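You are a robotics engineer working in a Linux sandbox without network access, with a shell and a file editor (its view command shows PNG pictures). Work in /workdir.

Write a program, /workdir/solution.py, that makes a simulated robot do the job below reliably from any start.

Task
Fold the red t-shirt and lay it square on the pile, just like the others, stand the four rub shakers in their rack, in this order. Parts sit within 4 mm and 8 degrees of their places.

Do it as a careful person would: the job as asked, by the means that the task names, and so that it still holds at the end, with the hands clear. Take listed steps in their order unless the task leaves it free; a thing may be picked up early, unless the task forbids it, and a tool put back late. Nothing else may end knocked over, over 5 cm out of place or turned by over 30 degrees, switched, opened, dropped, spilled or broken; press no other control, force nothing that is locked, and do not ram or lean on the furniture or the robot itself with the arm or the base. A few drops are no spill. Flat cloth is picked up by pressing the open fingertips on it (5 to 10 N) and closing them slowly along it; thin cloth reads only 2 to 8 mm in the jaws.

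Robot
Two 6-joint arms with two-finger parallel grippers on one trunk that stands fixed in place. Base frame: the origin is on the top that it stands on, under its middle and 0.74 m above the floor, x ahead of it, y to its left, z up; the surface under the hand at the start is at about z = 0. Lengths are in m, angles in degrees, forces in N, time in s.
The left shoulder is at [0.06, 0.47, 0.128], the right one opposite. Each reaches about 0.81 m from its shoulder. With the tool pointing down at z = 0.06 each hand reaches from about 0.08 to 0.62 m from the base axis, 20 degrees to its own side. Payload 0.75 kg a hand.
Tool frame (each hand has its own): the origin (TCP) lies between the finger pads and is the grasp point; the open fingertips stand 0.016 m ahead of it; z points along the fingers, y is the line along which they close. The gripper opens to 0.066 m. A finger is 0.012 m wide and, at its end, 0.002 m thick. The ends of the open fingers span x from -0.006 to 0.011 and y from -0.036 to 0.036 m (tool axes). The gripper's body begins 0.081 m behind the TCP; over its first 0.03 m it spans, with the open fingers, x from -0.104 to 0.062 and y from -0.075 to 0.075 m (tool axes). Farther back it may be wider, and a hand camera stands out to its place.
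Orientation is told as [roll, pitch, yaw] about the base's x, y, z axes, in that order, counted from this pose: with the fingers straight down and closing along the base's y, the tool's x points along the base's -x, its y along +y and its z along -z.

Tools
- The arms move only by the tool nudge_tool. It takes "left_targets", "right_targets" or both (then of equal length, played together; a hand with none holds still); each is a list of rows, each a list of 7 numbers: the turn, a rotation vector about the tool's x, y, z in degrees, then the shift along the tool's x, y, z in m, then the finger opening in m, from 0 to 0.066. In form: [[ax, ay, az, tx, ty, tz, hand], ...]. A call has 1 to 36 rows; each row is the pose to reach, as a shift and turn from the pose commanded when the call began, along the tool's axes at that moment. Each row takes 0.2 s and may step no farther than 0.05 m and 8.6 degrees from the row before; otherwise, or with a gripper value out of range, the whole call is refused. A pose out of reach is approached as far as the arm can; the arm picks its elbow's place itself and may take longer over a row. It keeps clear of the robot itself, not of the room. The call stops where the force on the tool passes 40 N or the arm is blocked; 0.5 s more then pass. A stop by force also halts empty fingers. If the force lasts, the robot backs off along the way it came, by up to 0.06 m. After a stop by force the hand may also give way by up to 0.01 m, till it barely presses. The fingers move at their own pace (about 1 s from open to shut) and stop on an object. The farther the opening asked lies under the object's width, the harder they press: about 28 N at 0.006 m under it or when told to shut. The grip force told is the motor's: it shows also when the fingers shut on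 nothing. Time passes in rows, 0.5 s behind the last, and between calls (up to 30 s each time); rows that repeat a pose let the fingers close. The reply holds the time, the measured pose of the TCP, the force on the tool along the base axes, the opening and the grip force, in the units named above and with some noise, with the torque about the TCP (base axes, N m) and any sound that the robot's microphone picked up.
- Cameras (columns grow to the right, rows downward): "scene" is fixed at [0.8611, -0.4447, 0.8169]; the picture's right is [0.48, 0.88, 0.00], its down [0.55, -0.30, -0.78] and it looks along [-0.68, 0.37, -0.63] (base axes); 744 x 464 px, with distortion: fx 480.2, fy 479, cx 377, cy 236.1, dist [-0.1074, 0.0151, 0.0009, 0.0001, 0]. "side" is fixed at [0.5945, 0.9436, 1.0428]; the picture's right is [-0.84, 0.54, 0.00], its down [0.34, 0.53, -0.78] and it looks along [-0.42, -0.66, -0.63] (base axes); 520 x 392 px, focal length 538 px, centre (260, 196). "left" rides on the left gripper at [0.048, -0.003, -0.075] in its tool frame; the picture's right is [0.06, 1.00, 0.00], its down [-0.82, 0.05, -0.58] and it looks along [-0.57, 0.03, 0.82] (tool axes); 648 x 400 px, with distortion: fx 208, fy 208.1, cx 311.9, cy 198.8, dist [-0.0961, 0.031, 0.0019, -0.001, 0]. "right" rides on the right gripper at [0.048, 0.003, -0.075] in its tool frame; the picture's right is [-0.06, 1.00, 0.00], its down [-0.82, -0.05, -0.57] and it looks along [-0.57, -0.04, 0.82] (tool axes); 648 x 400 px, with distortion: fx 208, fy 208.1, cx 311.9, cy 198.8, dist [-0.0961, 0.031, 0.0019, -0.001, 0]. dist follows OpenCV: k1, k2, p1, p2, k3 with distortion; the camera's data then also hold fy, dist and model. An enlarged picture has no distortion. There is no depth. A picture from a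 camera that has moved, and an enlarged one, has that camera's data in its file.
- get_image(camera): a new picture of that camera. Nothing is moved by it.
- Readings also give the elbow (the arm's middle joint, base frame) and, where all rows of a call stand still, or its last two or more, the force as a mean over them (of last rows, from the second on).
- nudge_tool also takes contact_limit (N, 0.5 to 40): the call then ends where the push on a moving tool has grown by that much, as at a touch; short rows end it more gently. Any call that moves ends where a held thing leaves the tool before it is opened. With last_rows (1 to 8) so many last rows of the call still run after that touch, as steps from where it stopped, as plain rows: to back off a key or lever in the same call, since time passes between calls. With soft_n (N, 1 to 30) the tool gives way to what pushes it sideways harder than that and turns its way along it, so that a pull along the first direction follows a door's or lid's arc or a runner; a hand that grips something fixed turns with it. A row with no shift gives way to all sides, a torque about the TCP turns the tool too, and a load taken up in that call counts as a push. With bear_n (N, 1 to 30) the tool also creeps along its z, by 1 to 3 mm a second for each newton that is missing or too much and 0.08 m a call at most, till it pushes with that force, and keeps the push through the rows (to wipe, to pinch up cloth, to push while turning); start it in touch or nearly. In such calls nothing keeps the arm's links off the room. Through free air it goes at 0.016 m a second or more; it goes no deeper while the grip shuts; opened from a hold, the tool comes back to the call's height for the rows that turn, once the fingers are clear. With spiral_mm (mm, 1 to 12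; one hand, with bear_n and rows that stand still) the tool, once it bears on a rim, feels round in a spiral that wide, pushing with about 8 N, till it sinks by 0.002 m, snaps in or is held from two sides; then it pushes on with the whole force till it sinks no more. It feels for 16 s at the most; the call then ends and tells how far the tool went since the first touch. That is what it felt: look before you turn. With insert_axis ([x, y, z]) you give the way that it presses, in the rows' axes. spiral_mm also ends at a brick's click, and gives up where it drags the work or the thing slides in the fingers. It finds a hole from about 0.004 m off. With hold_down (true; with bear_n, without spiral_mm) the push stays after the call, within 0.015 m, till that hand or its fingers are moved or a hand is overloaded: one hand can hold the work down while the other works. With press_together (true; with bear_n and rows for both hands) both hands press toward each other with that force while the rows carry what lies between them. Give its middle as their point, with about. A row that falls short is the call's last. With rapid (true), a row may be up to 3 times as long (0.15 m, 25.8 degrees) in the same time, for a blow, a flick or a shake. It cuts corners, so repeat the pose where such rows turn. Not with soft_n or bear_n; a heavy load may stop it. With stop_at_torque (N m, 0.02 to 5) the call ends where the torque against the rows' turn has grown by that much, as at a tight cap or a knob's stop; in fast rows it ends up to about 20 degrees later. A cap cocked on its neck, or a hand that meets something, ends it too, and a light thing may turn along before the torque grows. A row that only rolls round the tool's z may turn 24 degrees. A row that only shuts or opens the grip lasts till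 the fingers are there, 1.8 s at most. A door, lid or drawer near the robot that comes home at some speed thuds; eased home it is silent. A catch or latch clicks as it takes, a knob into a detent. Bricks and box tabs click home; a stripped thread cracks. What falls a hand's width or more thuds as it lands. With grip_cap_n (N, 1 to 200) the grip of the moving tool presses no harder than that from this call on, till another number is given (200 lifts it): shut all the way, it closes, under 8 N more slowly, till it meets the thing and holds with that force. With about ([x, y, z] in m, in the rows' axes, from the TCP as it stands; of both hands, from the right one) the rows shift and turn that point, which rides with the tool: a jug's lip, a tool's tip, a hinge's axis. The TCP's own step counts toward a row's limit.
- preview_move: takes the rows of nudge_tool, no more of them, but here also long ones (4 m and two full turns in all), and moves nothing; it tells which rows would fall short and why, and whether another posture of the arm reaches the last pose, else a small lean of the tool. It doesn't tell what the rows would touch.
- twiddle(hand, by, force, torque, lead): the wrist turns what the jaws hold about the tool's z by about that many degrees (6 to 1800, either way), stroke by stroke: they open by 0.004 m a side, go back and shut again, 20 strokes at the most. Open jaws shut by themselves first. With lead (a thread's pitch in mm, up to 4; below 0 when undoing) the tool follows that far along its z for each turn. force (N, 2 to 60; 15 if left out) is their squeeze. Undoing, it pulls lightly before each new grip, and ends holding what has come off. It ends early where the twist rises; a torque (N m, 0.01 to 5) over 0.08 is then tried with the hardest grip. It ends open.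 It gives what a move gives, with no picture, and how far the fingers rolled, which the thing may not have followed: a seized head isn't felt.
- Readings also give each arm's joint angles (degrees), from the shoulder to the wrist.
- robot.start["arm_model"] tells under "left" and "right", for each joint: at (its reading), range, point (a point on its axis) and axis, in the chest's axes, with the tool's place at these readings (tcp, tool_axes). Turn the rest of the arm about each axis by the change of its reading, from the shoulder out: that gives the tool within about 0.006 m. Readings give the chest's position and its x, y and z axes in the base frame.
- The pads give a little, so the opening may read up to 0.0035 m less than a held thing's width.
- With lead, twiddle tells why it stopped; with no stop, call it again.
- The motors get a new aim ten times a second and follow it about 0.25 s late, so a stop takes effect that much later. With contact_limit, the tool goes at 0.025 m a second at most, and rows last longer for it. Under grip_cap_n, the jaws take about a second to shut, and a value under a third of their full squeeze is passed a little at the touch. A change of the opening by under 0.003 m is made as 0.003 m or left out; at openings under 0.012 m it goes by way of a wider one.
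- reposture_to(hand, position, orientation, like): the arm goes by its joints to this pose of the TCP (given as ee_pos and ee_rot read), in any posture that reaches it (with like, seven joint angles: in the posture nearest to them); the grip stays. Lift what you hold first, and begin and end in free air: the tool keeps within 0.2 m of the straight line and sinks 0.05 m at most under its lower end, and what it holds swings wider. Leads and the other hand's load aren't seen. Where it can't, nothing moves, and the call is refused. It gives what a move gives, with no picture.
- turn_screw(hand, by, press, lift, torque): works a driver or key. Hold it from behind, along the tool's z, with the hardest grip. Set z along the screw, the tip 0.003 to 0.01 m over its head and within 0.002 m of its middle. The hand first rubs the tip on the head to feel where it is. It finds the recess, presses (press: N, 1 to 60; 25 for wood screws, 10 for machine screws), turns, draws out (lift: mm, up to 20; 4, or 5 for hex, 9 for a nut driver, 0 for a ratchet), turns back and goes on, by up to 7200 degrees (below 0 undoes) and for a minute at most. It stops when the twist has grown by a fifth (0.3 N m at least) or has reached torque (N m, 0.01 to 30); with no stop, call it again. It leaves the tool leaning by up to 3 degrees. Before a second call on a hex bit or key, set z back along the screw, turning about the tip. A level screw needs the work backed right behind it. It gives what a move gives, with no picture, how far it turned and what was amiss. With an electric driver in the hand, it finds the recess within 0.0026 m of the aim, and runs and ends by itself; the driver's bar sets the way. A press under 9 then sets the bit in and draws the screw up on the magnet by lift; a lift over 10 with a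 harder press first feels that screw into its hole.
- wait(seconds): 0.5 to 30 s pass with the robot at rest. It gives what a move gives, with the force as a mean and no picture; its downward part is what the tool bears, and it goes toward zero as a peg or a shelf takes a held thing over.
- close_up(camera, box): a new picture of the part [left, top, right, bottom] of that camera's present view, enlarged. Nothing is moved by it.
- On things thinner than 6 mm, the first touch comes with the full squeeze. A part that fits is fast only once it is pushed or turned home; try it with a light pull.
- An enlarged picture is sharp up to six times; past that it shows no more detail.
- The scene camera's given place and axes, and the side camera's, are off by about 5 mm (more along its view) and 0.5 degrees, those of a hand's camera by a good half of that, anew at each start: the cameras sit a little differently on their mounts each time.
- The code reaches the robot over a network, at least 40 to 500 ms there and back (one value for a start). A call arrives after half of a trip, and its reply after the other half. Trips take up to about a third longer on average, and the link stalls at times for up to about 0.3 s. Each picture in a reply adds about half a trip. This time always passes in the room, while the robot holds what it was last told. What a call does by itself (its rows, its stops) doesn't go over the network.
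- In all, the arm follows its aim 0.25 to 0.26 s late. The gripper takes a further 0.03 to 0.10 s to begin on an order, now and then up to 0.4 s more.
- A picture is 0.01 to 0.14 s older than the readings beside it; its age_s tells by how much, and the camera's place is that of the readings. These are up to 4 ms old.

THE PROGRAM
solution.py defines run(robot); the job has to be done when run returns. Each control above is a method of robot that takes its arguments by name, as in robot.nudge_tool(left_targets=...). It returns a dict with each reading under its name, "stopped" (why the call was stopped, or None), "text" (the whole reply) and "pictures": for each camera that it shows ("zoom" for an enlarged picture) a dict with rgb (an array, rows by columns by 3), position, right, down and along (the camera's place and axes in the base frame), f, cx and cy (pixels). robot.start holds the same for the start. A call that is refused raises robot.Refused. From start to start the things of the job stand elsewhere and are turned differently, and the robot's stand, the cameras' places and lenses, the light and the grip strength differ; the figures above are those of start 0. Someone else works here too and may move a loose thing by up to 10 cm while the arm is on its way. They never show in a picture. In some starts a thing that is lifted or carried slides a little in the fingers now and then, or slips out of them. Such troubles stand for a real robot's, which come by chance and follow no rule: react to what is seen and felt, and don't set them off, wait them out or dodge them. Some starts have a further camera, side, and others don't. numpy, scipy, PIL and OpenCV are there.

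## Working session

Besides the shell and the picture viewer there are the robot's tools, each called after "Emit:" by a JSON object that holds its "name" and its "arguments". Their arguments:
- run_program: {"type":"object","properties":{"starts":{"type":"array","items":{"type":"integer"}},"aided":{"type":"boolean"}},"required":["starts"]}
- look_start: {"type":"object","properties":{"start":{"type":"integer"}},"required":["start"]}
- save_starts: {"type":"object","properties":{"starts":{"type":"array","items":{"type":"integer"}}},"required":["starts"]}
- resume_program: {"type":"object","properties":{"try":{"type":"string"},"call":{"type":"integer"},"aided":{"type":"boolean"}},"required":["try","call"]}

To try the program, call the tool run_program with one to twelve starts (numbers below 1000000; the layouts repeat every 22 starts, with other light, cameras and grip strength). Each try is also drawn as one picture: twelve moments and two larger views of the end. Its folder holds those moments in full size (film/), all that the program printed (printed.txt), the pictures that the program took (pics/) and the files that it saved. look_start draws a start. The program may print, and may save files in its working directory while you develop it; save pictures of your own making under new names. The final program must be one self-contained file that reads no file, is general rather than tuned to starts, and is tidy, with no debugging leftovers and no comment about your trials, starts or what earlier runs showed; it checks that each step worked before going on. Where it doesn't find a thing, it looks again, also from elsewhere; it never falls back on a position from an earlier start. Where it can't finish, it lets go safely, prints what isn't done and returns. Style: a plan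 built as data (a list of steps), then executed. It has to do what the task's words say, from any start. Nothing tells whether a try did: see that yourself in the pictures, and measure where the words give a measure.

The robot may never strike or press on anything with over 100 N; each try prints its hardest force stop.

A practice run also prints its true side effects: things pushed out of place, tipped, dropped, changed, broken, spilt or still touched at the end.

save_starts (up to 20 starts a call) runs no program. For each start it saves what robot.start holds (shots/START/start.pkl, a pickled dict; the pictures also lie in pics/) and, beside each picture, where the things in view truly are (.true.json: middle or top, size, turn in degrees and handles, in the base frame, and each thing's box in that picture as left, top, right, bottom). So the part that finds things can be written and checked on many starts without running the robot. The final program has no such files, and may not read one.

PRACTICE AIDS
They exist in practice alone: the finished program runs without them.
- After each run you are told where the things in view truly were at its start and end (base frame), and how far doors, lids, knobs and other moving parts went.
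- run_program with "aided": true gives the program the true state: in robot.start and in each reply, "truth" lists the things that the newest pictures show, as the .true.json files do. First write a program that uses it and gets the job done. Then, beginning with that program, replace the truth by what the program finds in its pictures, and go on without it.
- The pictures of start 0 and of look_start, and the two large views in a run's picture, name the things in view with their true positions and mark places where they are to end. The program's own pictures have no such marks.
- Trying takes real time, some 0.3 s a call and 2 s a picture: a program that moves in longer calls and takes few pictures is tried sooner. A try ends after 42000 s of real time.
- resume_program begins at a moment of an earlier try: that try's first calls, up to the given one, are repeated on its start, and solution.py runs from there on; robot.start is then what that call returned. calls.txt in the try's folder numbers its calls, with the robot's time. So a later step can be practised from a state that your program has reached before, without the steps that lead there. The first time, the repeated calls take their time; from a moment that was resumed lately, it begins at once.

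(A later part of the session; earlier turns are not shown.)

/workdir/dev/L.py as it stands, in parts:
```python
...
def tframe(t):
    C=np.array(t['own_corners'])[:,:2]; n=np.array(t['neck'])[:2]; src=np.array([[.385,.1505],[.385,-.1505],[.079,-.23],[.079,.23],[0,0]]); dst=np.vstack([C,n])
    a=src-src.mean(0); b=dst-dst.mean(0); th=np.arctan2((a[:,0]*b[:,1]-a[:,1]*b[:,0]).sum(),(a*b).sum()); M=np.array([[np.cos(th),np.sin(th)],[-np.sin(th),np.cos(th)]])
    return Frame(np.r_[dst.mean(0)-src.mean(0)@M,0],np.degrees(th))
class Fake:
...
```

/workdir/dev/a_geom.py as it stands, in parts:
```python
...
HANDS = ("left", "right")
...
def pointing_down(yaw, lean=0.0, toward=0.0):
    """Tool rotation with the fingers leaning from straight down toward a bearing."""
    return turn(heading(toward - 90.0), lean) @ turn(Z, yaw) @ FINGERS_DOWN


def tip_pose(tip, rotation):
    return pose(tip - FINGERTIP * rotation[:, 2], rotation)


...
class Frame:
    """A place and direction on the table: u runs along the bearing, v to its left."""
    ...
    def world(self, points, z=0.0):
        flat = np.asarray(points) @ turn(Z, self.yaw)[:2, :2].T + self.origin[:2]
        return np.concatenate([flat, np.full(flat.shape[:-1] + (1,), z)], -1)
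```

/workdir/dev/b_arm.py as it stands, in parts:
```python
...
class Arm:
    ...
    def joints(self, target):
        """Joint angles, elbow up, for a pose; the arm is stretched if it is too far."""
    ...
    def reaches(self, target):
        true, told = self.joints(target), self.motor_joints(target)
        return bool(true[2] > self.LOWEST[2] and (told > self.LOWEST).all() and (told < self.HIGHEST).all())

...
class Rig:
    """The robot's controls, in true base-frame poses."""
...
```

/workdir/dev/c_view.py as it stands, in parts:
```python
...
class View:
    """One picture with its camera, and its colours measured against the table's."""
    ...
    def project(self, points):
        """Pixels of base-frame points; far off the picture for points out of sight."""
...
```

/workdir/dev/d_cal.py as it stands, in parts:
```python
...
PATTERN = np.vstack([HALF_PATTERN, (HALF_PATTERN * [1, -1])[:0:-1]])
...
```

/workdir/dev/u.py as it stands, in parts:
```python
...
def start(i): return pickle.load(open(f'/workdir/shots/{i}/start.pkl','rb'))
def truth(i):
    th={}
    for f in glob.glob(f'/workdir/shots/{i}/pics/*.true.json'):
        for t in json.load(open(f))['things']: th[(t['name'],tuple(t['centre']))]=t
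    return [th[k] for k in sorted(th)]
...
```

```bash
cd /workdir/dev; cat x_dev.py x5.py; cat mk mkr u.py L.py t6.py
```

```text
import pickle
KEYS={0: [0.8611, -0.4447, 0.8169], 1: [0.7478, 0.2271, 0.8163], 2: [0.8541, 0.2491, 0.8313], 3: [0.2683, 0.7929, 1.0738], 4: [0.9828, 0.1521, 0.8279], 5: [0.6093, -0.5188, 1.1902], 6: [0.0495, -0.5448, 0.9983], 7: [0.6767, -0.1217, 0.9905], 8: [1.1013, 0.6173, 0.9086], 9: [0.7106, -0.5382, 1.1465], 10: [-0.0473, 0.7638, 1.2941], 11: [0.7795, 0.3854, 0.6086], 12: [1.0785, 0.3218, 0.8714], 13: [0.6958, 0.1759, 0.9681], 14: [0.8486, 0.0836, 0.8948], 15: [0.3443, 0.847, 0.6523], 16: [0.9339, 0.4815, 1.0687], 17: [-0.0033, 0.5659, 0.8991], 18: [0.7715, 0.384, 0.8658], 19: [0.6913, 0.3875, 0.81], 20: [0.5069, 0.4492, 0.9773], 21: [1.0272, 0.0637, 0.7745], 22: [0.7999, 0.1817, 0.9378], 23: [0.2074, -1.2481, 1.2381], 24: [0.7654, 0.2095, 0.9243], 25: [1.0669, 0.2261, 0.9479], 26: [0.9275, 0.2658, 0.8678], 27: [0.5721, -0.3276, 0.8598], 28: [0.6448, -0.2214, 0.9765], 29: [0.5665, 0.3926, 0.9526], 30: [0.0231, -0.8779, 0.8083], 31: [0.7595, -0.2829, 0.7368], 32: [0.5636, 0.5141, 0.9338], 33: [0.6334, 0.3467, 0.8107], 34: [0.804, 0.0475, 0.7408], 35: [0.8356, -0.385, 1.1967], 36: [1.1995, 0.1278, 1.0251], 37: [1.5198, 0.0324, 1.1095], 38: [0.946, 0.1506, 1.2001], 39: [0.8218, 0.1685, 0.7879]}
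def start_no(robot):
    p=robot.start['pictures']['scene']['position']
    return min(KEYS,key=lambda k:np.abs(np.array(KEYS[k])-p).sum())
LOG=[]
def log(*a):
    s=' '.join(str(np.round(x,3)) if isinstance(x,(np.ndarray,float)) else str(x) for x in a); LOG.append(s); open('log.txt','w').write('\n'.join(LOG)+'\n')
def mosaic(name,views,frame,h=.006,u=(-.06,.44),v=(-.27,.27),res=.001,pts=None,lines=()):
    g=np.stack(np.meshgrid(np.arange(*u,res),np.arange(*v,res),indexing='ij'),-1); W=frame.world(g,h); ims=[]
    for V in views:
        im=np.nan_to_num(V.sample(V.rgb,W)).astype(np.uint8)[...,::-1].copy()
        for a,b in lines: cv2.line(im,*[(int((p[1]-v[0])/res),int((p[0]-u[0])/res)) for p in (a,b)],(0,255,0),1)
        ims.append(im)
    cv2.imwrite(name+'.png',np.hstack(ims))
def zoom(rig,cam,P,r=.25):
    V=rig.look(cam) if cam in HANDS else rig.fixed[cam]
    px=V.project(np.array([P+[a,b,c] for a in(-r,r) for b in(-r,r) for c in(0,.1)])); H,W=V.rgb.shape[:2]
    box=[max(0,px[:,0].min()),max(0,px[:,1].min()),min(W,px[:,0].max()),min(H,px[:,1].max())]
    try: rig.robot.close_up(camera=cam,box=[int(b) for b in box])
    except Exception as e: log('zoom',e)
def begin(robot):
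    rig=Rig(robot); rig.fixed={c:View(robot.start['pictures'][c]) for c in rig.fixed_cameras}
    shirt=spot_shirt([View(p,rig.arms.get(c)) for c,p in robot.start['pictures'].items()])
    views=[v for c in CALIBRATION_VIEWS for v in look_from_both_sides(rig,shirt,*c)]
    shirt,q=calibrate(list(rig.arms.values()),views,shirt); log('cal',shirt.origin,shirt.yaw,np.array(q),rig.reply['clock'])
    return rig,shirt
def state(rig,name,**k): pickle.dump(dict(arms={h:dict(a.__dict__) for h,a in rig.arms.items()},**{n:(v.origin,v.yaw) if isinstance(v,Frame) else v for n,v in k.items()}),open(name+'.pkl','wb'))
def edge(L,axis,at,band,reach=.05):
    m=(abs(L[:,axis]-at)<reach)&(L[:,1-axis]>band[0])&(L[:,1-axis]<band[1]); return float(np.median(L[m,axis])) if m.sum()>2 else at
def tipl(rig,h,f): t=tip_of(rig.where(h)); return np.r_[f.local(t),t[2]]
def over(rig,f,moves,k,zend,look=None):
    "moves: hand->(from,to,R0,R1)"
    paths={}
    for h,(a,b,R0,R1) in moves.items():
        a,b=np.array(a),np.array(b); d=np.linalg.norm(b-a)/2
        paths[h]=[rig.arms[h].upright(f.point(*(a+t*(b-a)),.012+(zend-.012)*t+max(k*d-.006,.012)*(1-abs(2*t-1))),blend(pose(Z,R0),pose(Z,R1),t)[:3,:3]) for t in (.25,.5,.75,1)]
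    ok=rig.follow(paths,step=.02); log(' end',ok,[(rig.opening(h),tipl(rig,h,f).round(3).tolist()) for h in moves],'' if ok else rig.reply['text'][:300])
    if look: look()
    rig.set_grip(list(moves),[.03]); P={}
    for h,(a,b,R0,R1) in moves.items():
        e=paths[h][-1]; t=tip_of(e)+f.world(unit(np.array(b)-a)*.015)-f.point(0,0); P[h]=[rig.arms[h].upright(t,e[:3,:3]),rig.arms[h].upright(t+.06*Z,e[:3,:3])]
    rig.follow(P,step=.02)
def grab(rig,f,T,op):
    ok=pinch(rig,T,op); log('pinch',ok,[(h[0],rig.opening(h),tipl(rig,h,f).round(3).tolist()) for h in T],rig.reply['clock'])
def both(rig,f,u=.19): return look_from_both_sides(rig,f,u,0.0,.42,-90,25,-90)
def park(rig,f,h): s=SIDE[h]; rig.travel({h:rig.arms[h].viewpoint(f.point(.19,0),.42,pointing_down(f.yaw-s*90,25,f.yaw-s*90))})
MID,UP=(.121,.205),(.103,.216)
# sleeve pt, du_mid, du_end, k, turn
VAR={2:(MID,0,-.015,.6,1),7:(MID,.03,-.015,.6,2),36:(UP,.03,-.02,.6,1),14:(UP,0,-.02,.45,2),
     21:(MID,-.02,-.005,1.1,1),28:(MID,.04,-.025,.8,2),22:(MID,.015,-.01,.4,1),29:(UP,-.02,-.005,1.1,2)}
def release(rig,f,ends,way):
    rig.set_grip(list(ends),[.03]); P={}
    for h,e in ends.items():
        t=tip_of(e)+f.world(np.array(way))-f.point(0,0); P[h]=[rig.arms[h].upright(t,e[:3,:3]),rig.arms[h].upright(t+.06*Z,e[:3,:3])]
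    rig.follow(P,step=.02)
def tpile(rig,off):
    t=max([t for t in rig.robot.get_image(camera='scene')['truth'] if t['name'].startswith('folded')],key=lambda t:t['centre'][2]); return Frame(at_height(t['centre'],0)+off,t['yaw']-90)
def push(rig,pile,goal,s):
    arm=rig.arms['left']; d=pile.local(goal); c=np.array([np.clip(d[0]/d[1]*s*.098,-.04,.04),s*.098]); R=pointing_down(pile.yaw-90,18,pile.yaw-s*90)
    rig.travel({'left':arm.upright(pile.point(c[0],s*.13,.012),R)},height=.19,grip=.066)
    ok=rig.follow({'left':[arm.upright(pile.point(*(c+d*t),.012),R) for t in (0,.5,1)]},step=.012)
    rig.follow({'left':[arm.upright(pile.point(*(c+d+[0,s*.03]),z),R) for z in (.02,.15)]}); log('push',ok,d)
def rect(L):
    L=L[np.linalg.norm(L-np.median(L,0),axis=1)<.2]; (c,(a,b),ang)=cv2.minAreaRect((L*1000).astype(np.float32)); return np.array(c)/1000,(ang+45)%90-45
def run(robot):
    n=start_no(robot); tr=robot.start['truth']; rig,shirt=begin(robot); log(n,VAR[n]); (su,sv),dm,du,k,tv=VAR[n]; F=.09
    t=[t for t in tr if t['name']=='red t-shirt'][0]; off=shirt.point(.18,0)-at_height(t['centre'],0); home=tpile(rig,off)
    poly=PATTERN; G=[((-.06,y),(-.02,y)) for y in(-.09,.09)]+[((.4,y),(.44,y)) for y in(-.09,.09)]; U=(.04,.12,.2,.28,.36)
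    park(rig,shirt,'right')
    for i,hand in enumerate(HANDS):
        s=SIDE[hand]; arm=rig.arms[hand]; R=lambda a:pointing_down(shirt.yaw+s*a)
        grab(rig,shirt,{hand:arm.level_jaws(shirt.point(su,s*sv,.004),R(-32))},.03)
        ve=2*F-sv+.022; d=(sv-ve)/2
        P=[arm.upright(shirt.point(su+a,s*(sv-2*d*t),z),R(-32+64*t)) for t,a,z in((.25,dm*.6,.006+k*d/2),(.5,dm,k*d),(.8,dm*.8+du*.2,.014+k*d*.4),(1,du,.022))]
        rig.follow({hand:P},step=.02); release(rig,shirt,{hand:P[-1]},(0,-s*.015))
        for attempt in (0,1):
            views=both(rig,shirt); pts=cloth_outline(views,.005); old=shirt
            shirt=track(shirt,pts,poly,lambda p:(p[:,1]*s<.06)&(abs(p[:,1])<.27)&(p[:,0]<.45))
            L=shirt.local(pts); f=[edge(L,1,s*.1,(u-.015,u+.015),.06) for u in U]; log('fold',s,np.array(f)); mosaic('hm'[attempt]+'%d'%i,views,shirt,lines=G)
            Q=L*[1,s]; Q=Q[(Q[:,0]>.27)&(Q[:,0]<.42)&(Q[:,1]<.17)]; c=Q[np.argsort(Q[:,1])[-2:]].mean(0); log('hemcorner',c)
            if attempt or c[1]<.118 or c[0]>.372: mosaic('m%d'%i,views,shirt,lines=G); break
            a=c-[0,.011]; grab(rig,shirt,{hand:arm.level_jaws(shirt.point(a[0],s*a[1],.004),R(0))},.03)
            P=[arm.upright(shirt.point(u,s*v,z),R(0)) for u,v,z in((a[0]+.01,.1,.045),(.368,.065,.04),(.376,.04,.018))]
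            rig.follow({hand:P},step=.02); release(rig,shirt,{hand:P[-1]},(0,-s*.015))
        if i==0: poly=np.vstack([HALF_PATTERN[:7],[(.008,f[0])],np.c_[U,f],[(.386,f[-1])],PATTERN[14:]])
        state(rig,'s%d'%i,shirt=shirt,home=home,off=off)
    hem=edge(L,0,.386,(-.03,.03)); E={s:edge(L,1,s*.09,(.33,.38)) for s in(1,-1)}
    R={h:pointing_down(shirt.yaw-s*90,28,shirt.yaw-s*90) for h,s in SIDE.items()}
    M={h:((hem-.013,E[s]-s*.018),(.035,s*(E[1]-E[-1]-.036)/2),R[h],R[h]) for h,s in SIDE.items()}
    grab(rig,shirt,{h:rig.arms[h].level_jaws(shirt.point(*m[0],.012),m[2]) for h,m in M.items()},.036)
    over(rig,shirt,M,.8,.028)
    views=both(rig,shirt,.1); mosaic('m2',views,shirt,h=.012,lines=G); zoom(rig,'scene',shirt.point(.1,0),.15); state(rig,'s2',shirt=shirt,home=home,off=off)
    c0=shirt.point(.095,0); c1=np.array([.245,-.05,0])
    if tv==1:
        arm=rig.arms['left']; P=[arm.upright(at_height(c0+(c1-c0)*t,.012),pointing_down(60-180*t)) for t in np.linspace(0,1,7)]
        rig.travel({'left':shifted(P[0],.03*Z)},grip=.066); rig.follow({'left':[shifted(P[0],.008*Z)]},step=.01); rig.set_grip(['left'],[.066]*3,bear_n=4); z=tip_of(rig.where('left'))[2]; log('press',z)
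        ok=rig.follow({'left':[shifted(p,(z-.012)*Z) for p in P[1:]]},step=.01,bear_n=4); log('turned',ok,tip_of(rig.where('left')))
    else:
        P={h:[rig.arms[h].upright(at_height(c0+(c1-c0)*t-s*.075*heading(shirt.yaw-180*t),.012),R[h]) for t in np.linspace(0,1,13)] for h,s in SIDE.items()}
        rig.travel({h:shifted(P[h][0],.03*Z) for h in P},grip=.012); rig.follow({h:[shifted(P[h][0],.008*Z)] for h in P},step=.01); B=dict(bear_n=3,insert_axis=(-P['left'][0][2,:3]).tolist())
        rig.set_grip(HANDS,[.012]*3,**B); z={h:tip_of(rig.where(h))[2] for h in P}; log('press',z)
        ok=rig.follow({h:[shifted(p,(z[h]-.012)*Z) for p in P[h][1:]] for h in P},step=.012,**B); log('turned',ok,[tip_of(rig.where(h)).round(3) for h in P])
    rig.follow({h:[shifted(rig.where(h),.05*Z)] for h in (HANDS[:tv])}); rig.set_grip(HANDS,[.066])
    pk=Frame(c1,0); views=both(rig,pk,0); mosaic('m3',views,pk,h=.012,u=(-.25,.25)); zoom(rig,'scene',c1,.15)
    L=pk.local(cloth_outline(views,.012)); c,a=rect(L[np.linalg.norm(L,axis=1)<.19]); pk=Frame(pk.point(*c),a); L=pk.local(cloth_outline(views,.012)); log('pack',pk.origin,a)
    nose=edge(L,0,-.1,(-.06,.06)); E={s:edge(L,1,s*.09,(nose+.015,nose+.05)) for s in(1,-1)}; log('nose',nose,E); state(rig,'s3',pk=pk,home=home,off=off,nose=nose,E=E)
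    push(rig,home,np.array([min(home.origin[0],.37),.17,0]),1); park(rig,shirt,'left'); pile=tpile(rig,off); log('pile',pile.origin,pile.yaw-home.yaw)
    Rf=lambda f:{h:pointing_down(f.yaw-s*90,28,f.yaw-s*90) for h,s in SIDE.items()}; R=Rf(pk); w=(E[1]-E[-1])/2-.02; mid=(E[1]+E[-1])/2
    grab(rig,pk,{h:rig.arms[h].level_jaws(pk.point(nose+.018,mid+s*w,.02),R[h]) for h,s in SIDE.items()},.046)
    def at(f,u,v,z): return {h:rig.arms[h].upright(f.point(u,v+s*w,z),Rf(f)[h]) for h,s in SIDE.items()}
    def go(*W,step=.02): ok=rig.follow({h:[x[h] for x in W] for h in HANDS},step=step); log('go',ok,[rig.opening(h) for h in HANDS],'' if ok else rig.reply['text'][:300]); return W[-1]
    go(at(pk,nose+.05,mid,.09),at(pk,nose+.11,mid,.18),at(pk,nose+.13,mid,.30)); zoom(rig,'scene',pk.point(0,0,.12),.18)
    go(at(pile,-.115,0,.30),at(pile,-.115,0,.265)); rig.wait(1); zoom(rig,'scene',pile.point(0,0,.1),.2)
    e=go(*[at(pile,a,0,z) for a,z in((-.08,.235),(0,.18),(.055,.125),(.082,.09))],step=.015); log('laid',[tipl(rig,h,pile).round(3) for h in HANDS])
    release(rig,pile,e,(.015,0)); rig.set_grip(HANDS,[.066])
    mosaic('m4',both(rig,pile,0),pile,h=.075,u=(-.25,.25)); zoom(rig,'scene',pile.point(0,0,.0),.15); state(rig,'s4',pile=pile,home=home,off=off)
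    rig.travel({'right':rig.arms['right'].upright(np.array([.3,-.3,.25]),pointing_down(0))})
    push(rig,pile,home.origin,-1); pile=tpile(rig,off); log('back',pile.origin-home.origin,pile.yaw-home.yaw)
    rig.travel({'left':rig.arms['left'].viewpoint(pile.point(-.02,0,.08),.38,pointing_down(pile.yaw))}); mosaic('m5',[rig.look('left')],pile,h=.075,u=(-.25,.25)); zoom(rig,'scene',pile.point(0,0,.0),.15)
#!/bin/bash
cd /workdir/dev; cat "$@" > ../solution.py; date
#!/usr/bin/env python3
"mkr exp.py RUN:state ... : dev build with embedded states"
import sys,pickle,base64,os
sys.path.insert(0,'/workdir/dev'); from u import start
S={}
for a in sys.argv[2:]:
    run,n,name=a.split(':'); d=pickle.load(open(f'/workdir/runs/{run}_start{n}/{name}.pkl','rb')); S[int(n)]=d
mods=os.environ.get('M','a_geom b_arm c_view d_cal e_cloth').split()
src=''.join(open(f'/workdir/dev/{m}.py').read() for m in mods+['x_dev'])+'\nimport base64\nSTATES=pickle.loads(base64.b64decode(%r))\n'%base64.b64encode(pickle.dumps(S)).decode()+'''
def resume(robot):
    rig=Rig.__new__(Rig); rig.robot=robot; rig.arms={}; p=robot.get_image(camera='scene')['pictures']['scene']; rig.fixed={'scene':View(p)}; rig.fixed_cameras=['scene']
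    n=min(KEYS,key=lambda k:np.abs(np.array(KEYS[k])-p['position']).sum()); d=dict(STATES[n])
    for h,v in d.pop('arms').items(): a=Arm.__new__(Arm); a.__dict__.update(v); rig.arms[h]=a
    rig.wait(.5)
    return rig,n,{k:Frame(*v) if isinstance(v,tuple) and len(v)==2 and np.shape(v[0])==(3,) else v for k,v in d.items()}
'''+open('/workdir/dev/'+sys.argv[1]).read()
open('/workdir/solution.py','w').write(src); os.system('date')
import pickle,json,glob,os,numpy as np,cv2
from scipy.spatial.transform import Rotation as Rot
np.set_printoptions(precision=4,suppress=True,linewidth=200)
def start(i): return pickle.load(open(f'/workdir/shots/{i}/start.pkl','rb'))
def truth(i):
    th={}
    for f in glob.glob(f'/workdir/shots/{i}/pics/*.true.json'):
        for t in json.load(open(f))['things']: th[(t['name'],tuple(t['centre']))]=t
    return [th[k] for k in sorted(th)]
def loadpic(p):
    p=p[:-4] if p.endswith('.png') else p
    d=json.load(open(p+'.json')); d['rgb']=cv2.imread(p+'.png')[:,:,::-1].copy(); return d
def proj(c,P):
    P=np.asarray(P,float); R=np.array([c['right'],c['down'],c['along']]); q=(P-np.array(c['position']))@R.T
    z=np.maximum(q[...,2],1e-3); x=q[...,0]/z; y=q[...,1]/z
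    if c.get('dist') is not None:
        k1,k2,p1,p2,k3=c['dist']; r=np.minimum(x*x+y*y,6); g=1+k1*r+k2*r*r+k3*r**3
        x,y=x*g+2*p1*x*y+p2*(r+2*x*x),y*g+p1*(r+2*y*y)+2*p2*x*y
    return np.stack([c['cx']+c['f']*x,c['cy']+c.get('fy',c['f'])*y],-1)
def top(c,z=0,x=(-0.1,0.6),y=(-0.7,0.7),res=0.001):
    X,Y=np.meshgrid(np.arange(x[0],x[1],res),np.arange(y[0],y[1],res),indexing='ij')
    uv=proj(c,np.stack([X,Y,X*0+z],-1)).astype(np.float32)-0.5
    return cv2.remap(c['rgb'],uv[...,0],uv[...,1],cv2.INTER_LINEAR)
import os
for _f in os.environ.get('M','a_geom b_arm c_view d_cal').split(): exec(compile(open(f'/workdir/dev/{_f}.py').read(),_f,'exec'))
import pickle,glob,json,sys,time
from u import start,truth,loadpic
np.set_printoptions(precision=2,suppress=True,linewidth=200)
def tframe(t):
    C=np.array(t['own_corners'])[:,:2]; n=np.array(t['neck'])[:2]; src=np.array([[.385,.1505],[.385,-.1505],[.079,-.23],[.079,.23],[0,0]]); dst=np.vstack([C,n])
    a=src-src.mean(0); b=dst-dst.mean(0); th=np.arctan2((a[:,0]*b[:,1]-a[:,1]*b[:,0]).sum(),(a*b).sum()); M=np.array([[np.cos(th),np.sin(th)],[-np.sin(th),np.cos(th)]])
    return Frame(np.r_[dst.mean(0)-src.mean(0)@M,0],np.degrees(th))
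class Fake:
    def __init__(s,i): s.start=start(i)
from fake import *
src=open('/workdir/solution.py').read(); os.chdir('/tmp/w')
for i in map(int,sys.argv[1:]):
    g={'__name__':'__main__'}; exec(compile(src,'sol','exec'),g); g['cloth_outline']=lambda v,h:np.array([[.45,-.08],[.46,-.08],[.15,-.14],[.15,.04],[.34,.04],[.34,-.14]]); g['cloth_rays']=lambda v:np.array([[0,0,1.]]); g['track']=lambda f,*a:f
    r=Sim(i); g['run'](r); print(i,r.n,r.rows,'min sep',min(np.linalg.norm((t['left']-t['right'])[:3,3]) for t in r.tr).round(3))
```

```bash
cd /workdir/dev; cat ms.py zs.py sh.py fake.py; ls ../runs | tail -12; ls ../runs/011_start22 ../runs/011_start22/pics | head -80; nproc; free -g
```

```text
import cv2,numpy as np,sys,glob,re
rows=[]; runs=sorted(glob.glob(f'/workdir/runs/{sys.argv[1]}_start*'),key=lambda s:int(re.search(r'start(\d+)',s)[1])); k=float(sys.argv[3]) if len(sys.argv)>3 else .7
for name in sys.argv[2].split(','):
    ims=[]
    for r in runs:
        im=cv2.imread(f'{r}/{name}.png')
        if im is None: im=np.zeros((500,540,3),np.uint8)
        w=im.shape[1]//2
        im=np.hstack([im[:,w+120:w+270],im[:,270:420]]) if im.shape[1]>600 else im[:,120:420].copy()
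        cv2.putText(im,r.split('start')[1],(3,20),0,.7,(0,255,255),2); ims.append(cv2.resize(im,None,fx=k,fy=k,interpolation=cv2.INTER_AREA))
    rows.append(np.hstack(ims))
cv2.imwrite('/tmp/a.png',np.vstack(rows))
import cv2,numpy as np,sys,glob
rows=[]; S=int(sys.argv[3]) if len(sys.argv)>3 else 300
for r in sys.argv[1].split(','):
    fs=eval('sorted(glob.glob("/workdir/runs/%s/pics/*zoom.png"))[%s]'%(r.replace(':','_start'),sys.argv[2])); ims=[]
    for f in fs:
        im=cv2.imread(f); k=S/max(im.shape[:2]); im=cv2.resize(im,None,fx=k,fy=k,interpolation=cv2.INTER_AREA); o=np.zeros((S,S,3),np.uint8); o[:im.shape[0],:im.shape[1]]=im[:S,:S]; cv2.putText(o,r+' '+f.split('/')[-1][:3],(3,14),0,.5,(0,255,255),1); ims.append(o)
    rows.append(np.hstack(ims))
W=max(r.shape[1] for r in rows); cv2.imwrite('/tmp/a.png',np.vstack([np.pad(r,((0,0),(0,W-r.shape[1]),(0,0))) for r in rows]))
#!/usr/bin/env python3
"sh.py run cols [pattern/indices]: contact sheet of a run's pictures -> /tmp/a.png"
import sys,glob,cv2,numpy as np,os,re
run=sorted(glob.glob('/workdir/runs/%s'%(sys.argv[1] if 'start' in sys.argv[1] else sys.argv[1]+'*')))[-1]; cols=int(sys.argv[2]); fs=[f for f in sorted(glob.glob(run+'/pics/*.png')) if not os.path.basename(f).startswith('000')]
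if len(sys.argv)>3 and sys.argv[3]: fs=[f for f in fs if re.search(sys.argv[3],os.path.basename(f))]
if len(sys.argv)>4: fs=eval('fs[%s]'%sys.argv[4])
W=min(1800//cols,744); H=int(W*.625); ims=[]
for f in fs:
    im=cv2.imread(f); k=min(W/im.shape[1],H/im.shape[0]); im=cv2.resize(im,None,fx=k,fy=k,interpolation=cv2.INTER_AREA); o=np.zeros((H,W,3),np.uint8); o[:im.shape[0],:im.shape[1]]=im[:H,:W]
    cv2.putText(o,os.path.basename(f)[:-4],(3,14),0,0.5,(0,255,255),1); ims.append(o)
while len(ims)%cols: ims.append(ims[0]*0)
cv2.imwrite(os.environ.get('O','/tmp/a.png'),np.vstack([np.hstack(ims[i:i+cols]) for i in range(0,len(ims),cols)]))
"kinematic stand-in for the robot: checks row limits, returns the start's pictures"
from L import *
class Sim:
    class Refused(Exception): pass
    def __init__(s,i):
        s.start=start(i); s.start['truth']=truth(i); s.r={k:v for k,v in s.start.items()}; s.n=0; s.rows=0
        s.P={h:pose(s.r[h+'_ee_pos'],Rotation.from_euler('xyz',s.r[h+'_ee_rot'],degrees=True).as_matrix()@FINGERS_DOWN) for h in HANDS}; s.P0=dict(s.P); s.tr=[]
    def nudge_tool(s,left_targets=None,right_targets=None,**o):
        s.n+=1; P0=dict(s.P); T={h:np.array(t) for h,t in (('left',left_targets),('right',right_targets)) if t is not None}
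        for k in range(len(next(iter(T.values())))):
            for h,t in T.items():
                assert 1<=len(t)<=36 and 0<=t[k,6]<=.066
                Q=P0[h]@pose(t[k,3:6],turn(t[k,:3],1)); a=np.linalg.norm(turn_between(s.P[h],Q)); d=np.linalg.norm((Q-s.P[h])[:3,3])
                assert a<8.6 and d<.05,(h,k,a,d)
                s.P[h]=Q; s.r[h+'_gripper_width']=max(t[k,6],.003)
            s.rows+=1; s.tr.append(dict(s.P))
        for h in HANDS: s.r[h+'_ee_pos']=s.P[h][:3,3].tolist(); s.r[h+'_ee_rot']=Rotation.from_matrix(s.P[h][:3,:3]@FINGERS_DOWN).as_euler('xyz',degrees=True).tolist()
        s.r['stopped']=None; s.r['clock']=s.rows*.2+s.n*.7; return dict(s.r)
    def wait(s,seconds): return dict(s.r)
    def get_image(s,camera):
        p=dict(s.start['pictures'][camera])
        if camera in HANDS:
            D=s.P[camera]@np.linalg.inv(s.P0[camera]); p['position']=(D@np.r_[p['position'],1])[:3]
            for k in('right','down','along'): p[k]=D[:3,:3]@p[k]
            p['rgb']=p['rgb']*0+120
        return {'pictures':{camera:p},'truth':s.truth(camera)}
    def truth(s,c):
        s.k=getattr(s,'k',0)+(c=='scene')
        return [dict(t,centre=[min(t['centre'][0],.37),.17,t['centre'][2]]) if s.k==2 else t for t in s.start['truth']]
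    def close_up(s,camera,box): return {}
008_start29
008_start7
009_start2
010_start2
011_start14
011_start2
011_start21
011_start22
011_start28
011_start29
011_start36
011_start7
../runs/011_start22:
calls.txt
film
film.png
h0.png
h1.png
log.txt
m0.png
m1.png
m2.png
m3.png
m4.png
m5.png
pics
printed.txt
s0.pkl
s1.pkl
s2.pkl
s3.pkl
s4.pkl
solution.py

../runs/011_start22/pics:
000_left.json
000_left.png
000_right.json
000_right.png
000_scene.json
000_scene.png
000_side.json
000_side.png
003_left.json
003_left.png
004_right.json
004_right.png
006_left.json
006_left.png
007_right.json
007_right.png
010_left.json
010_left.png
011_right.json
011_right.png
013_left.json
013_left.png
014_right.json
014_right.png
017_left.json
017_left.png
018_right.json
018_right.png
020_left.json
020_left.png
021_right.json
021_right.png
022_scene.json
022_scene.png
040_left.json
040_left.png
041_right.json
041_right.png
057_left.json
057_left.png
058_right.json
058_right.png
074_left.json
074_left.png
076_right.json
076_right.png
077_zoom.json
077_zoom.png
089_left.json
089_left.png
090_right.json
090_right.png
091_zoom.json
091_zoom.png
097_scene.json
097_scene.png
108_zoom.json
2
               total        used        free      shared  buff/cache   available
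Mem:               3           0           3           0           0           3
Swap:              0           0           0
```

```bash
cd /workdir/dev; python3 -c "
from u import *
for t in truth(0): print(t)
"; cat ../runs/011_start22/log.txt; ls ../runs/011_start22; 
```

```text
{'name': 'display rack', 'centre': [0.36, -0.395, 0.014], 'size': [0.156, 0.156, 0.028], 'yaw': 90.0, 'tilt': 0, 'foot_top_z': [0.0, 0.028]}
{'name': 'folded red t-shirt', 'centre': [0.355, 0.302, 0.051], 'size': [0.18, 0.199, 0.02], 'yaw': 73.0, 'tilt': 0, 'foot_top_z': [0.041, 0.061], 'box': [46, -79, 244, 154]}
{'name': 'folded red t-shirt', 'centre': [0.359, 0.308, 0.01], 'size': [0.18, 0.199, 0.02], 'yaw': 71.0, 'tilt': 0, 'foot_top_z': [-0.002, 0.022], 'box': [136, -39, 255, 145]}
{'name': 'folded red t-shirt', 'centre': [0.363, 0.301, 0.03], 'size': [0.18, 0.199, 0.02], 'yaw': 74.0, 'tilt': 0, 'foot_top_z': [0.018, 0.043], 'box': [225, 33, 244, 148]}
{'name': 'red t-shirt', 'centre': [0.305, -0.05, 0.002], 'corners': [[0.212, -0.284, 0.003], [0.515, -0.194, 0.003], [0.505, 0.107, 0.002], [0.196, 0.176, 0.003]], 'top_z': 0.008, 'own_corners': [[0.505, 0.107, 0.002], [0.515, -0.194, 0.003], [0.212, -0.284, 0.003], [0.196, 0.176, 0.003]], 'lies_open': 1.0, 'neck': [0.125, -0.057, 0.002], 'box': [-496, -294, 110, 179]}
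{'name': 'rub shaker', 'centre': [0.006, 0.283, 0.046], 'size': [0.046, 0.046, 0.092], 'yaw': -51.0, 'tilt': 0, 'foot_top_z': [0.0, 0.092]}
{'name': 'rub shaker', 'centre': [0.117, 0.256, 0.046], 'size': [0.046, 0.046, 0.092], 'yaw': -150.0, 'tilt': 0, 'foot_top_z': [0.0, 0.092]}
{'name': 'rub shaker', 'centre': [0.208, -0.424, 0.046], 'size': [0.046, 0.046, 0.092], 'yaw': 27.0, 'tilt': 0, 'foot_top_z': [0.0, 0.092]}
{'name': 'rub shaker', 'centre': [0.227, -0.566, 0.046], 'size': [0.046, 0.046, 0.092], 'yaw': 57.0, 'tilt': 0, 'foot_top_z': [0.0, 0.092]}
cal [ 0.122 -0.056  0.   ] 1.148 [0.954 0.971] 20.8
22 ((0.121, 0.205), 0.015, -0.01, 0.4, 1)
pinch True [('l', 0.0035, [0.122, 0.205, 0.017])] 38.1
fold 1 [0.09  0.088 0.089 0.091 0.098]
hemcorner [0.382 0.112]
pinch True [('r', 0.0033, [0.12, -0.203, 0.017])] 61.2
fold -1 [-0.093 -0.093 -0.097 -0.104 -0.109]
hemcorner [0.379 0.118]
pinch True [('l', 0.0033, [0.366, 0.075, 0.014]), ('r', 0.004, [0.368, -0.092, 0.009])] 89.3
 end True [(0.0033, [0.036, 0.086, 0.032]), (0.0037, [0.037, -0.084, 0.033])] 
press 0.015
turned True [ 0.242 -0.054  0.011]
pack [ 0.259 -0.061  0.   ] 12.905
nose -0.102 {1: 0.10580022061917102, -1: -0.08272169246903181}
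push True [ 0.038 -0.124]
pile [0.341 0.172 0.   ] 4.0
pinch True [('l', 0.0064, [-0.085, 0.087, 0.021]), ('r', 0.0064, [-0.082, -0.061, 0.022])] 150.9
go True [0.0064, 0.0064] 
go True [0.0062, 0.0062] 
go True [0.0062, 0.0062] 
laid [array([0.082, 0.073, 0.091]), array([ 0.08 , -0.074,  0.091])]
push True [-0.019  0.126]
back [ 0.007 -0.007  0.   ] 1.0
calls.txt
film
film.png
h0.png
h1.png
log.txt
m0.png
m1.png
m2.png
m3.png
m4.png
m5.png
pics
printed.txt
s0.pkl
s1.pkl
s2.pkl
s3.pkl
s4.pkl
solution.py
```

```bash
cd /workdir/dev; python3 zs.py 011:22,011:21,011:2 "0:6" 300
```

```text
(no output)
```

View /tmp/a.png

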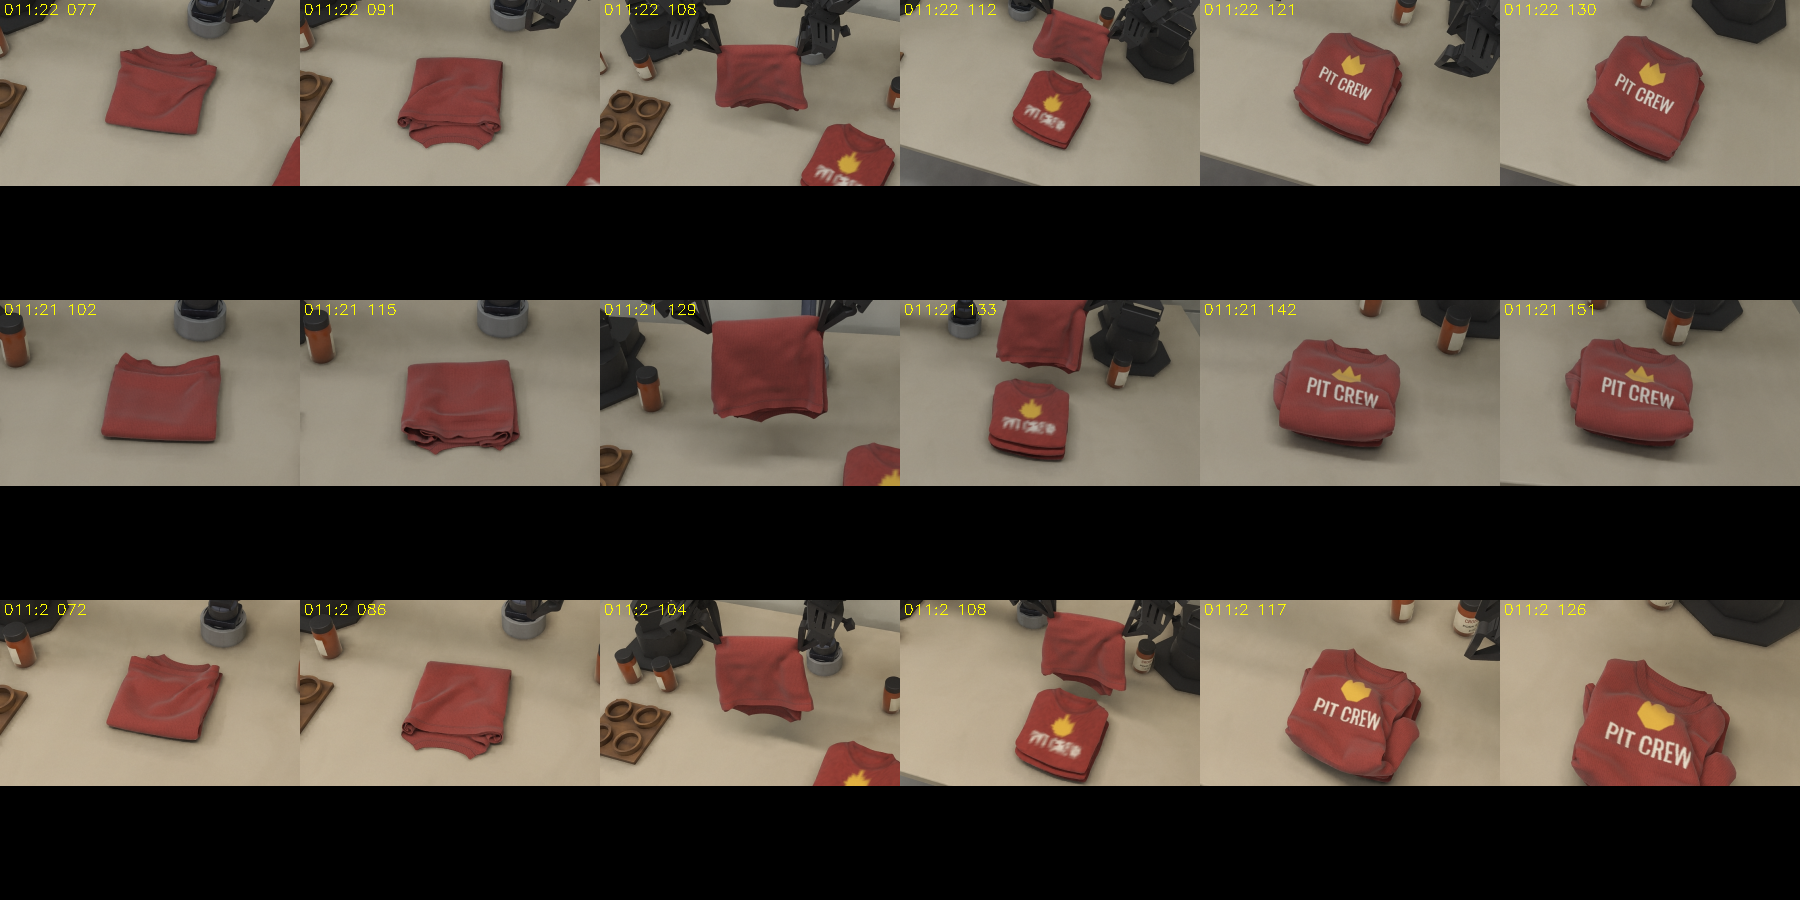

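```bash
cd /workdir/dev; cat > lay.py <<'E'
from L import *
S=520;ims=[]
def px(p): return (int((p[1]+.78)*S/1.56*1.0),int((p[0]+.2)*S/1.56))
for i in range(22):
    im=np.full((int(.78*S/1.56),S,3),235,np.uint8); k=S/1.56
    for y in(-.47,.47): cv2.circle(im,px((.06,y)),int(.105*k),(90,90,90),-1)
    cv2.circle(im,px((0,0)),int(.05*k),(90,90,90),-1)
    T=truth(i)+(truth(i+22) if i<18 else [])
    for t in truth(i):
        if t['name']=='red t-shirt': f=tframe(t); cv2.fillPoly(im,[np.array([px(p) for p in f.world(PATTERN)])],(90,90,220))
    for t in truth(i):
        if t['name'] in('display rack','folded red t-shirt'):
            f=Frame(np.array(t['centre']),t['yaw']); a,b=np.array(t['size'][:2])/2; cv2.polylines(im,[np.array([px(p) for p in f.world([(a,b),(-a,b),(-a,-b),(a,-b)])])],True,(0,0,160),1)
        if t['name']=='rub shaker': cv2.circle(im,px(t['centre']),int(.023*k),(0,120,255),-1)
    cv2.putText(im,str(i),(3,20),0,.6,(0,0,0),2); ims.append(cv2.resize(im,None,fx=.72,fy=.72,interpolation=cv2.INTER_AREA))
while len(ims)%4: ims.append(ims[0]*0)
cv2.imwrite('/tmp/a.png',np.vstack([np.hstack(ims[i:i+4]) for i in range(0,len(ims),4)]))
print({t['name'] for i in range(40) for t in truth(i)}, {(t['yaw'],tuple(t['centre'])) for i in range(40) for t in truth(i) if t['name']=='display rack'})
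E
python3 lay.py
```

```text
{'red t-shirt', 'display rack', 'folded red t-shirt', 'rub shaker'} {(90.0, (0.31, -0.395, 0.014)), (90.0, (0.36, -0.445, 0.014)), (90.0, (0.36, -0.295, 0.014)), (90.0, (0.36, -0.395, 0.014))}
```

View /tmp/a.png

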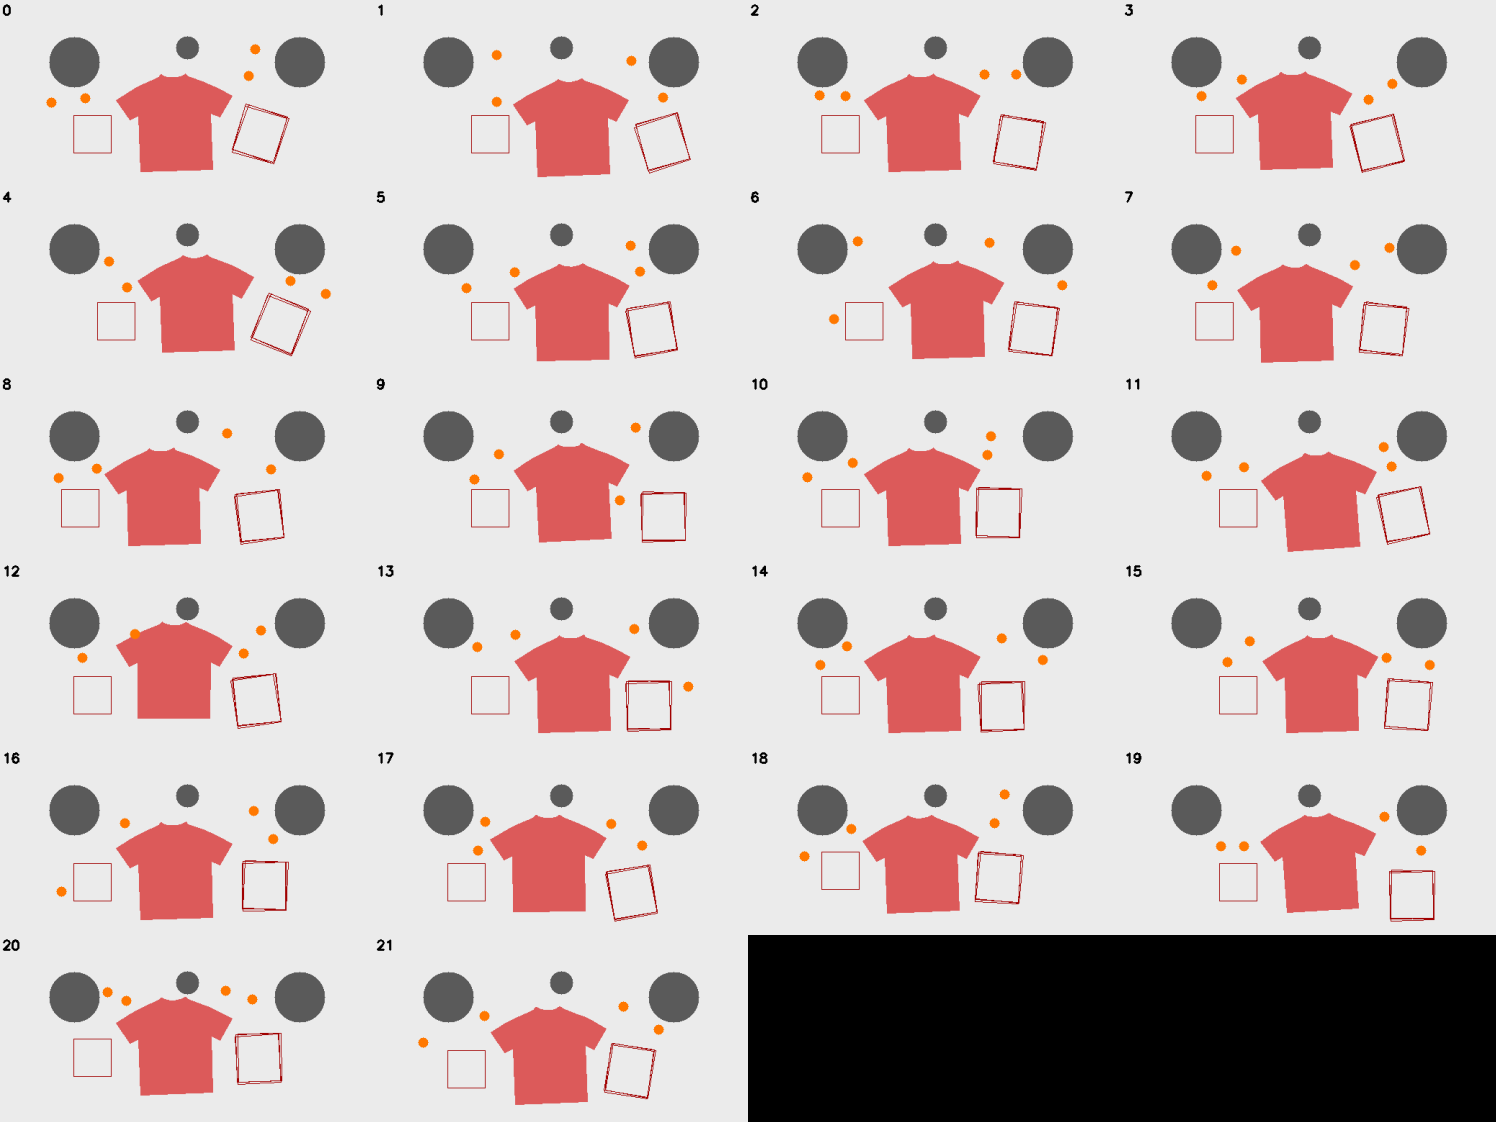

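```bash
cd /workdir/dev; cat > t8.py <<'E'
from L import *
rig=Rig(Fake(0)); a=rig.arms['left']; print(a.upper,a.fore,a.hand,a.shoulder)
for r in(.12,.135,.15,.18):
  for z in (.06,.13,.2):
    print(r,z,[(l,a.reaches(p:=tip_pose(a.shoulder*[1,1,0]+[r,0,z],pointing_down(0,l,180))),np.degrees(a.joints(p))[[1,2,4]].round().tolist()) for l in(0,10,20)])
d=[min(np.linalg.norm(np.array(t['centre'][:2])-[.06,y]) for y in(.47,-.47)) for i in range(22) for t in truth(i) if t['name']=='rub shaker']; print(np.sort(d)[[0,1,2,3,5,10,20,-2,-1]].round(3).tolist())
ims=[]
for i in range(40):
    s=start(i)
    for c in HANDS:
        V=View(s['pictures'][c])
        for t in truth(i):
            if t['name']=='rub shaker':
                p=V.project(np.array(t['centre'])); 
                if 45<p[0]<600 and 45<p[1]<355 and len(ims)<30: ims.append(cv2.resize(V.rgb[int(p[1])-45:int(p[1])+45,int(p[0])-45:int(p[0])+45,::-1],None,fx=2,fy=2,interpolation=cv2.INTER_CUBIC))
print(len(ims))
while len(ims)%10: ims.append(ims[0]*0)
cv2.imwrite('/tmp/a.png',np.vstack([np.hstack(ims[i:i+10]) for i in range(0,len(ims),10)]))
E
python3 t8.py; python3 sh.py 011_start22 3 'left|right' '0:12'; cp /tmp/a.png /tmp/b.png; python3 t8.py >/dev/null
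```

```text
0.30586617988917963 0.3000168495268224 0.19974651436257904 [0.06 0.47 0.13]
0.12 0.06 [(0, True, [-121.0, 143.0, 68.0]), (10, True, [-110.0, 139.0, 72.0]), (20, True, [-101.0, 134.0, 76.0])]
0.12 0.13 [(0, True, [-126.0, 132.0, 84.0]), (10, True, [-117.0, 128.0, 89.0]), (20, True, [-108.0, 125.0, 93.0])]
0.12 0.2 [(0, True, [-125.0, 118.0, 97.0]), (10, True, [-118.0, 115.0, 103.0]), (20, True, [-110.0, 113.0, 108.0])]
0.135 0.06 [(0, True, [-117.0, 141.0, 65.0]), (10, True, [-107.0, 136.0, 70.0]), (20, True, [-97.0, 132.0, 76.0])]
0.135 0.13 [(0, True, [-122.0, 130.0, 82.0]), (10, True, [-113.0, 126.0, 87.0]), (20, True, [-105.0, 122.0, 92.0])]
0.135 0.2 [(0, True, [-122.0, 117.0, 96.0]), (10, True, [-115.0, 113.0, 101.0]), (20, True, [-107.0, 111.0, 107.0])]
0.15 0.06 [(0, True, [-113.0, 139.0, 63.0]), (10, True, [-103.0, 134.0, 69.0]), (20, True, [-94.0, 129.0, 75.0])]
0.15 0.13 [(0, True, [-118.0, 128.0, 80.0]), (10, True, [-110.0, 124.0, 86.0]), (20, True, [-101.0, 120.0, 92.0])]
0.15 0.2 [(0, True, [-119.0, 115.0, 94.0]), (10, True, [-112.0, 112.0, 100.0]), (20, True, [-104.0, 108.0, 106.0])]
0.18 0.06 [(0, True, [-105.0, 135.0, 61.0]), (10, True, [-97.0, 129.0, 68.0]), (20, True, [-89.0, 123.0, 75.0])]
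0.18 0.13 [(0, True, [-112.0, 124.0, 77.0]), (10, True, [-103.0, 119.0, 84.0]), (20, True, [-95.0, 115.0, 91.0])]
0.18 0.2 [(0, True, [-113.0, 112.0, 91.0]), (10, True, [-106.0, 108.0, 98.0]), (20, True, [-98.0, 104.0, 105.0])]
[0.135, 0.137, 0.139, 0.14, 0.141, 0.151, 0.163, 0.341, 0.348]
13
```

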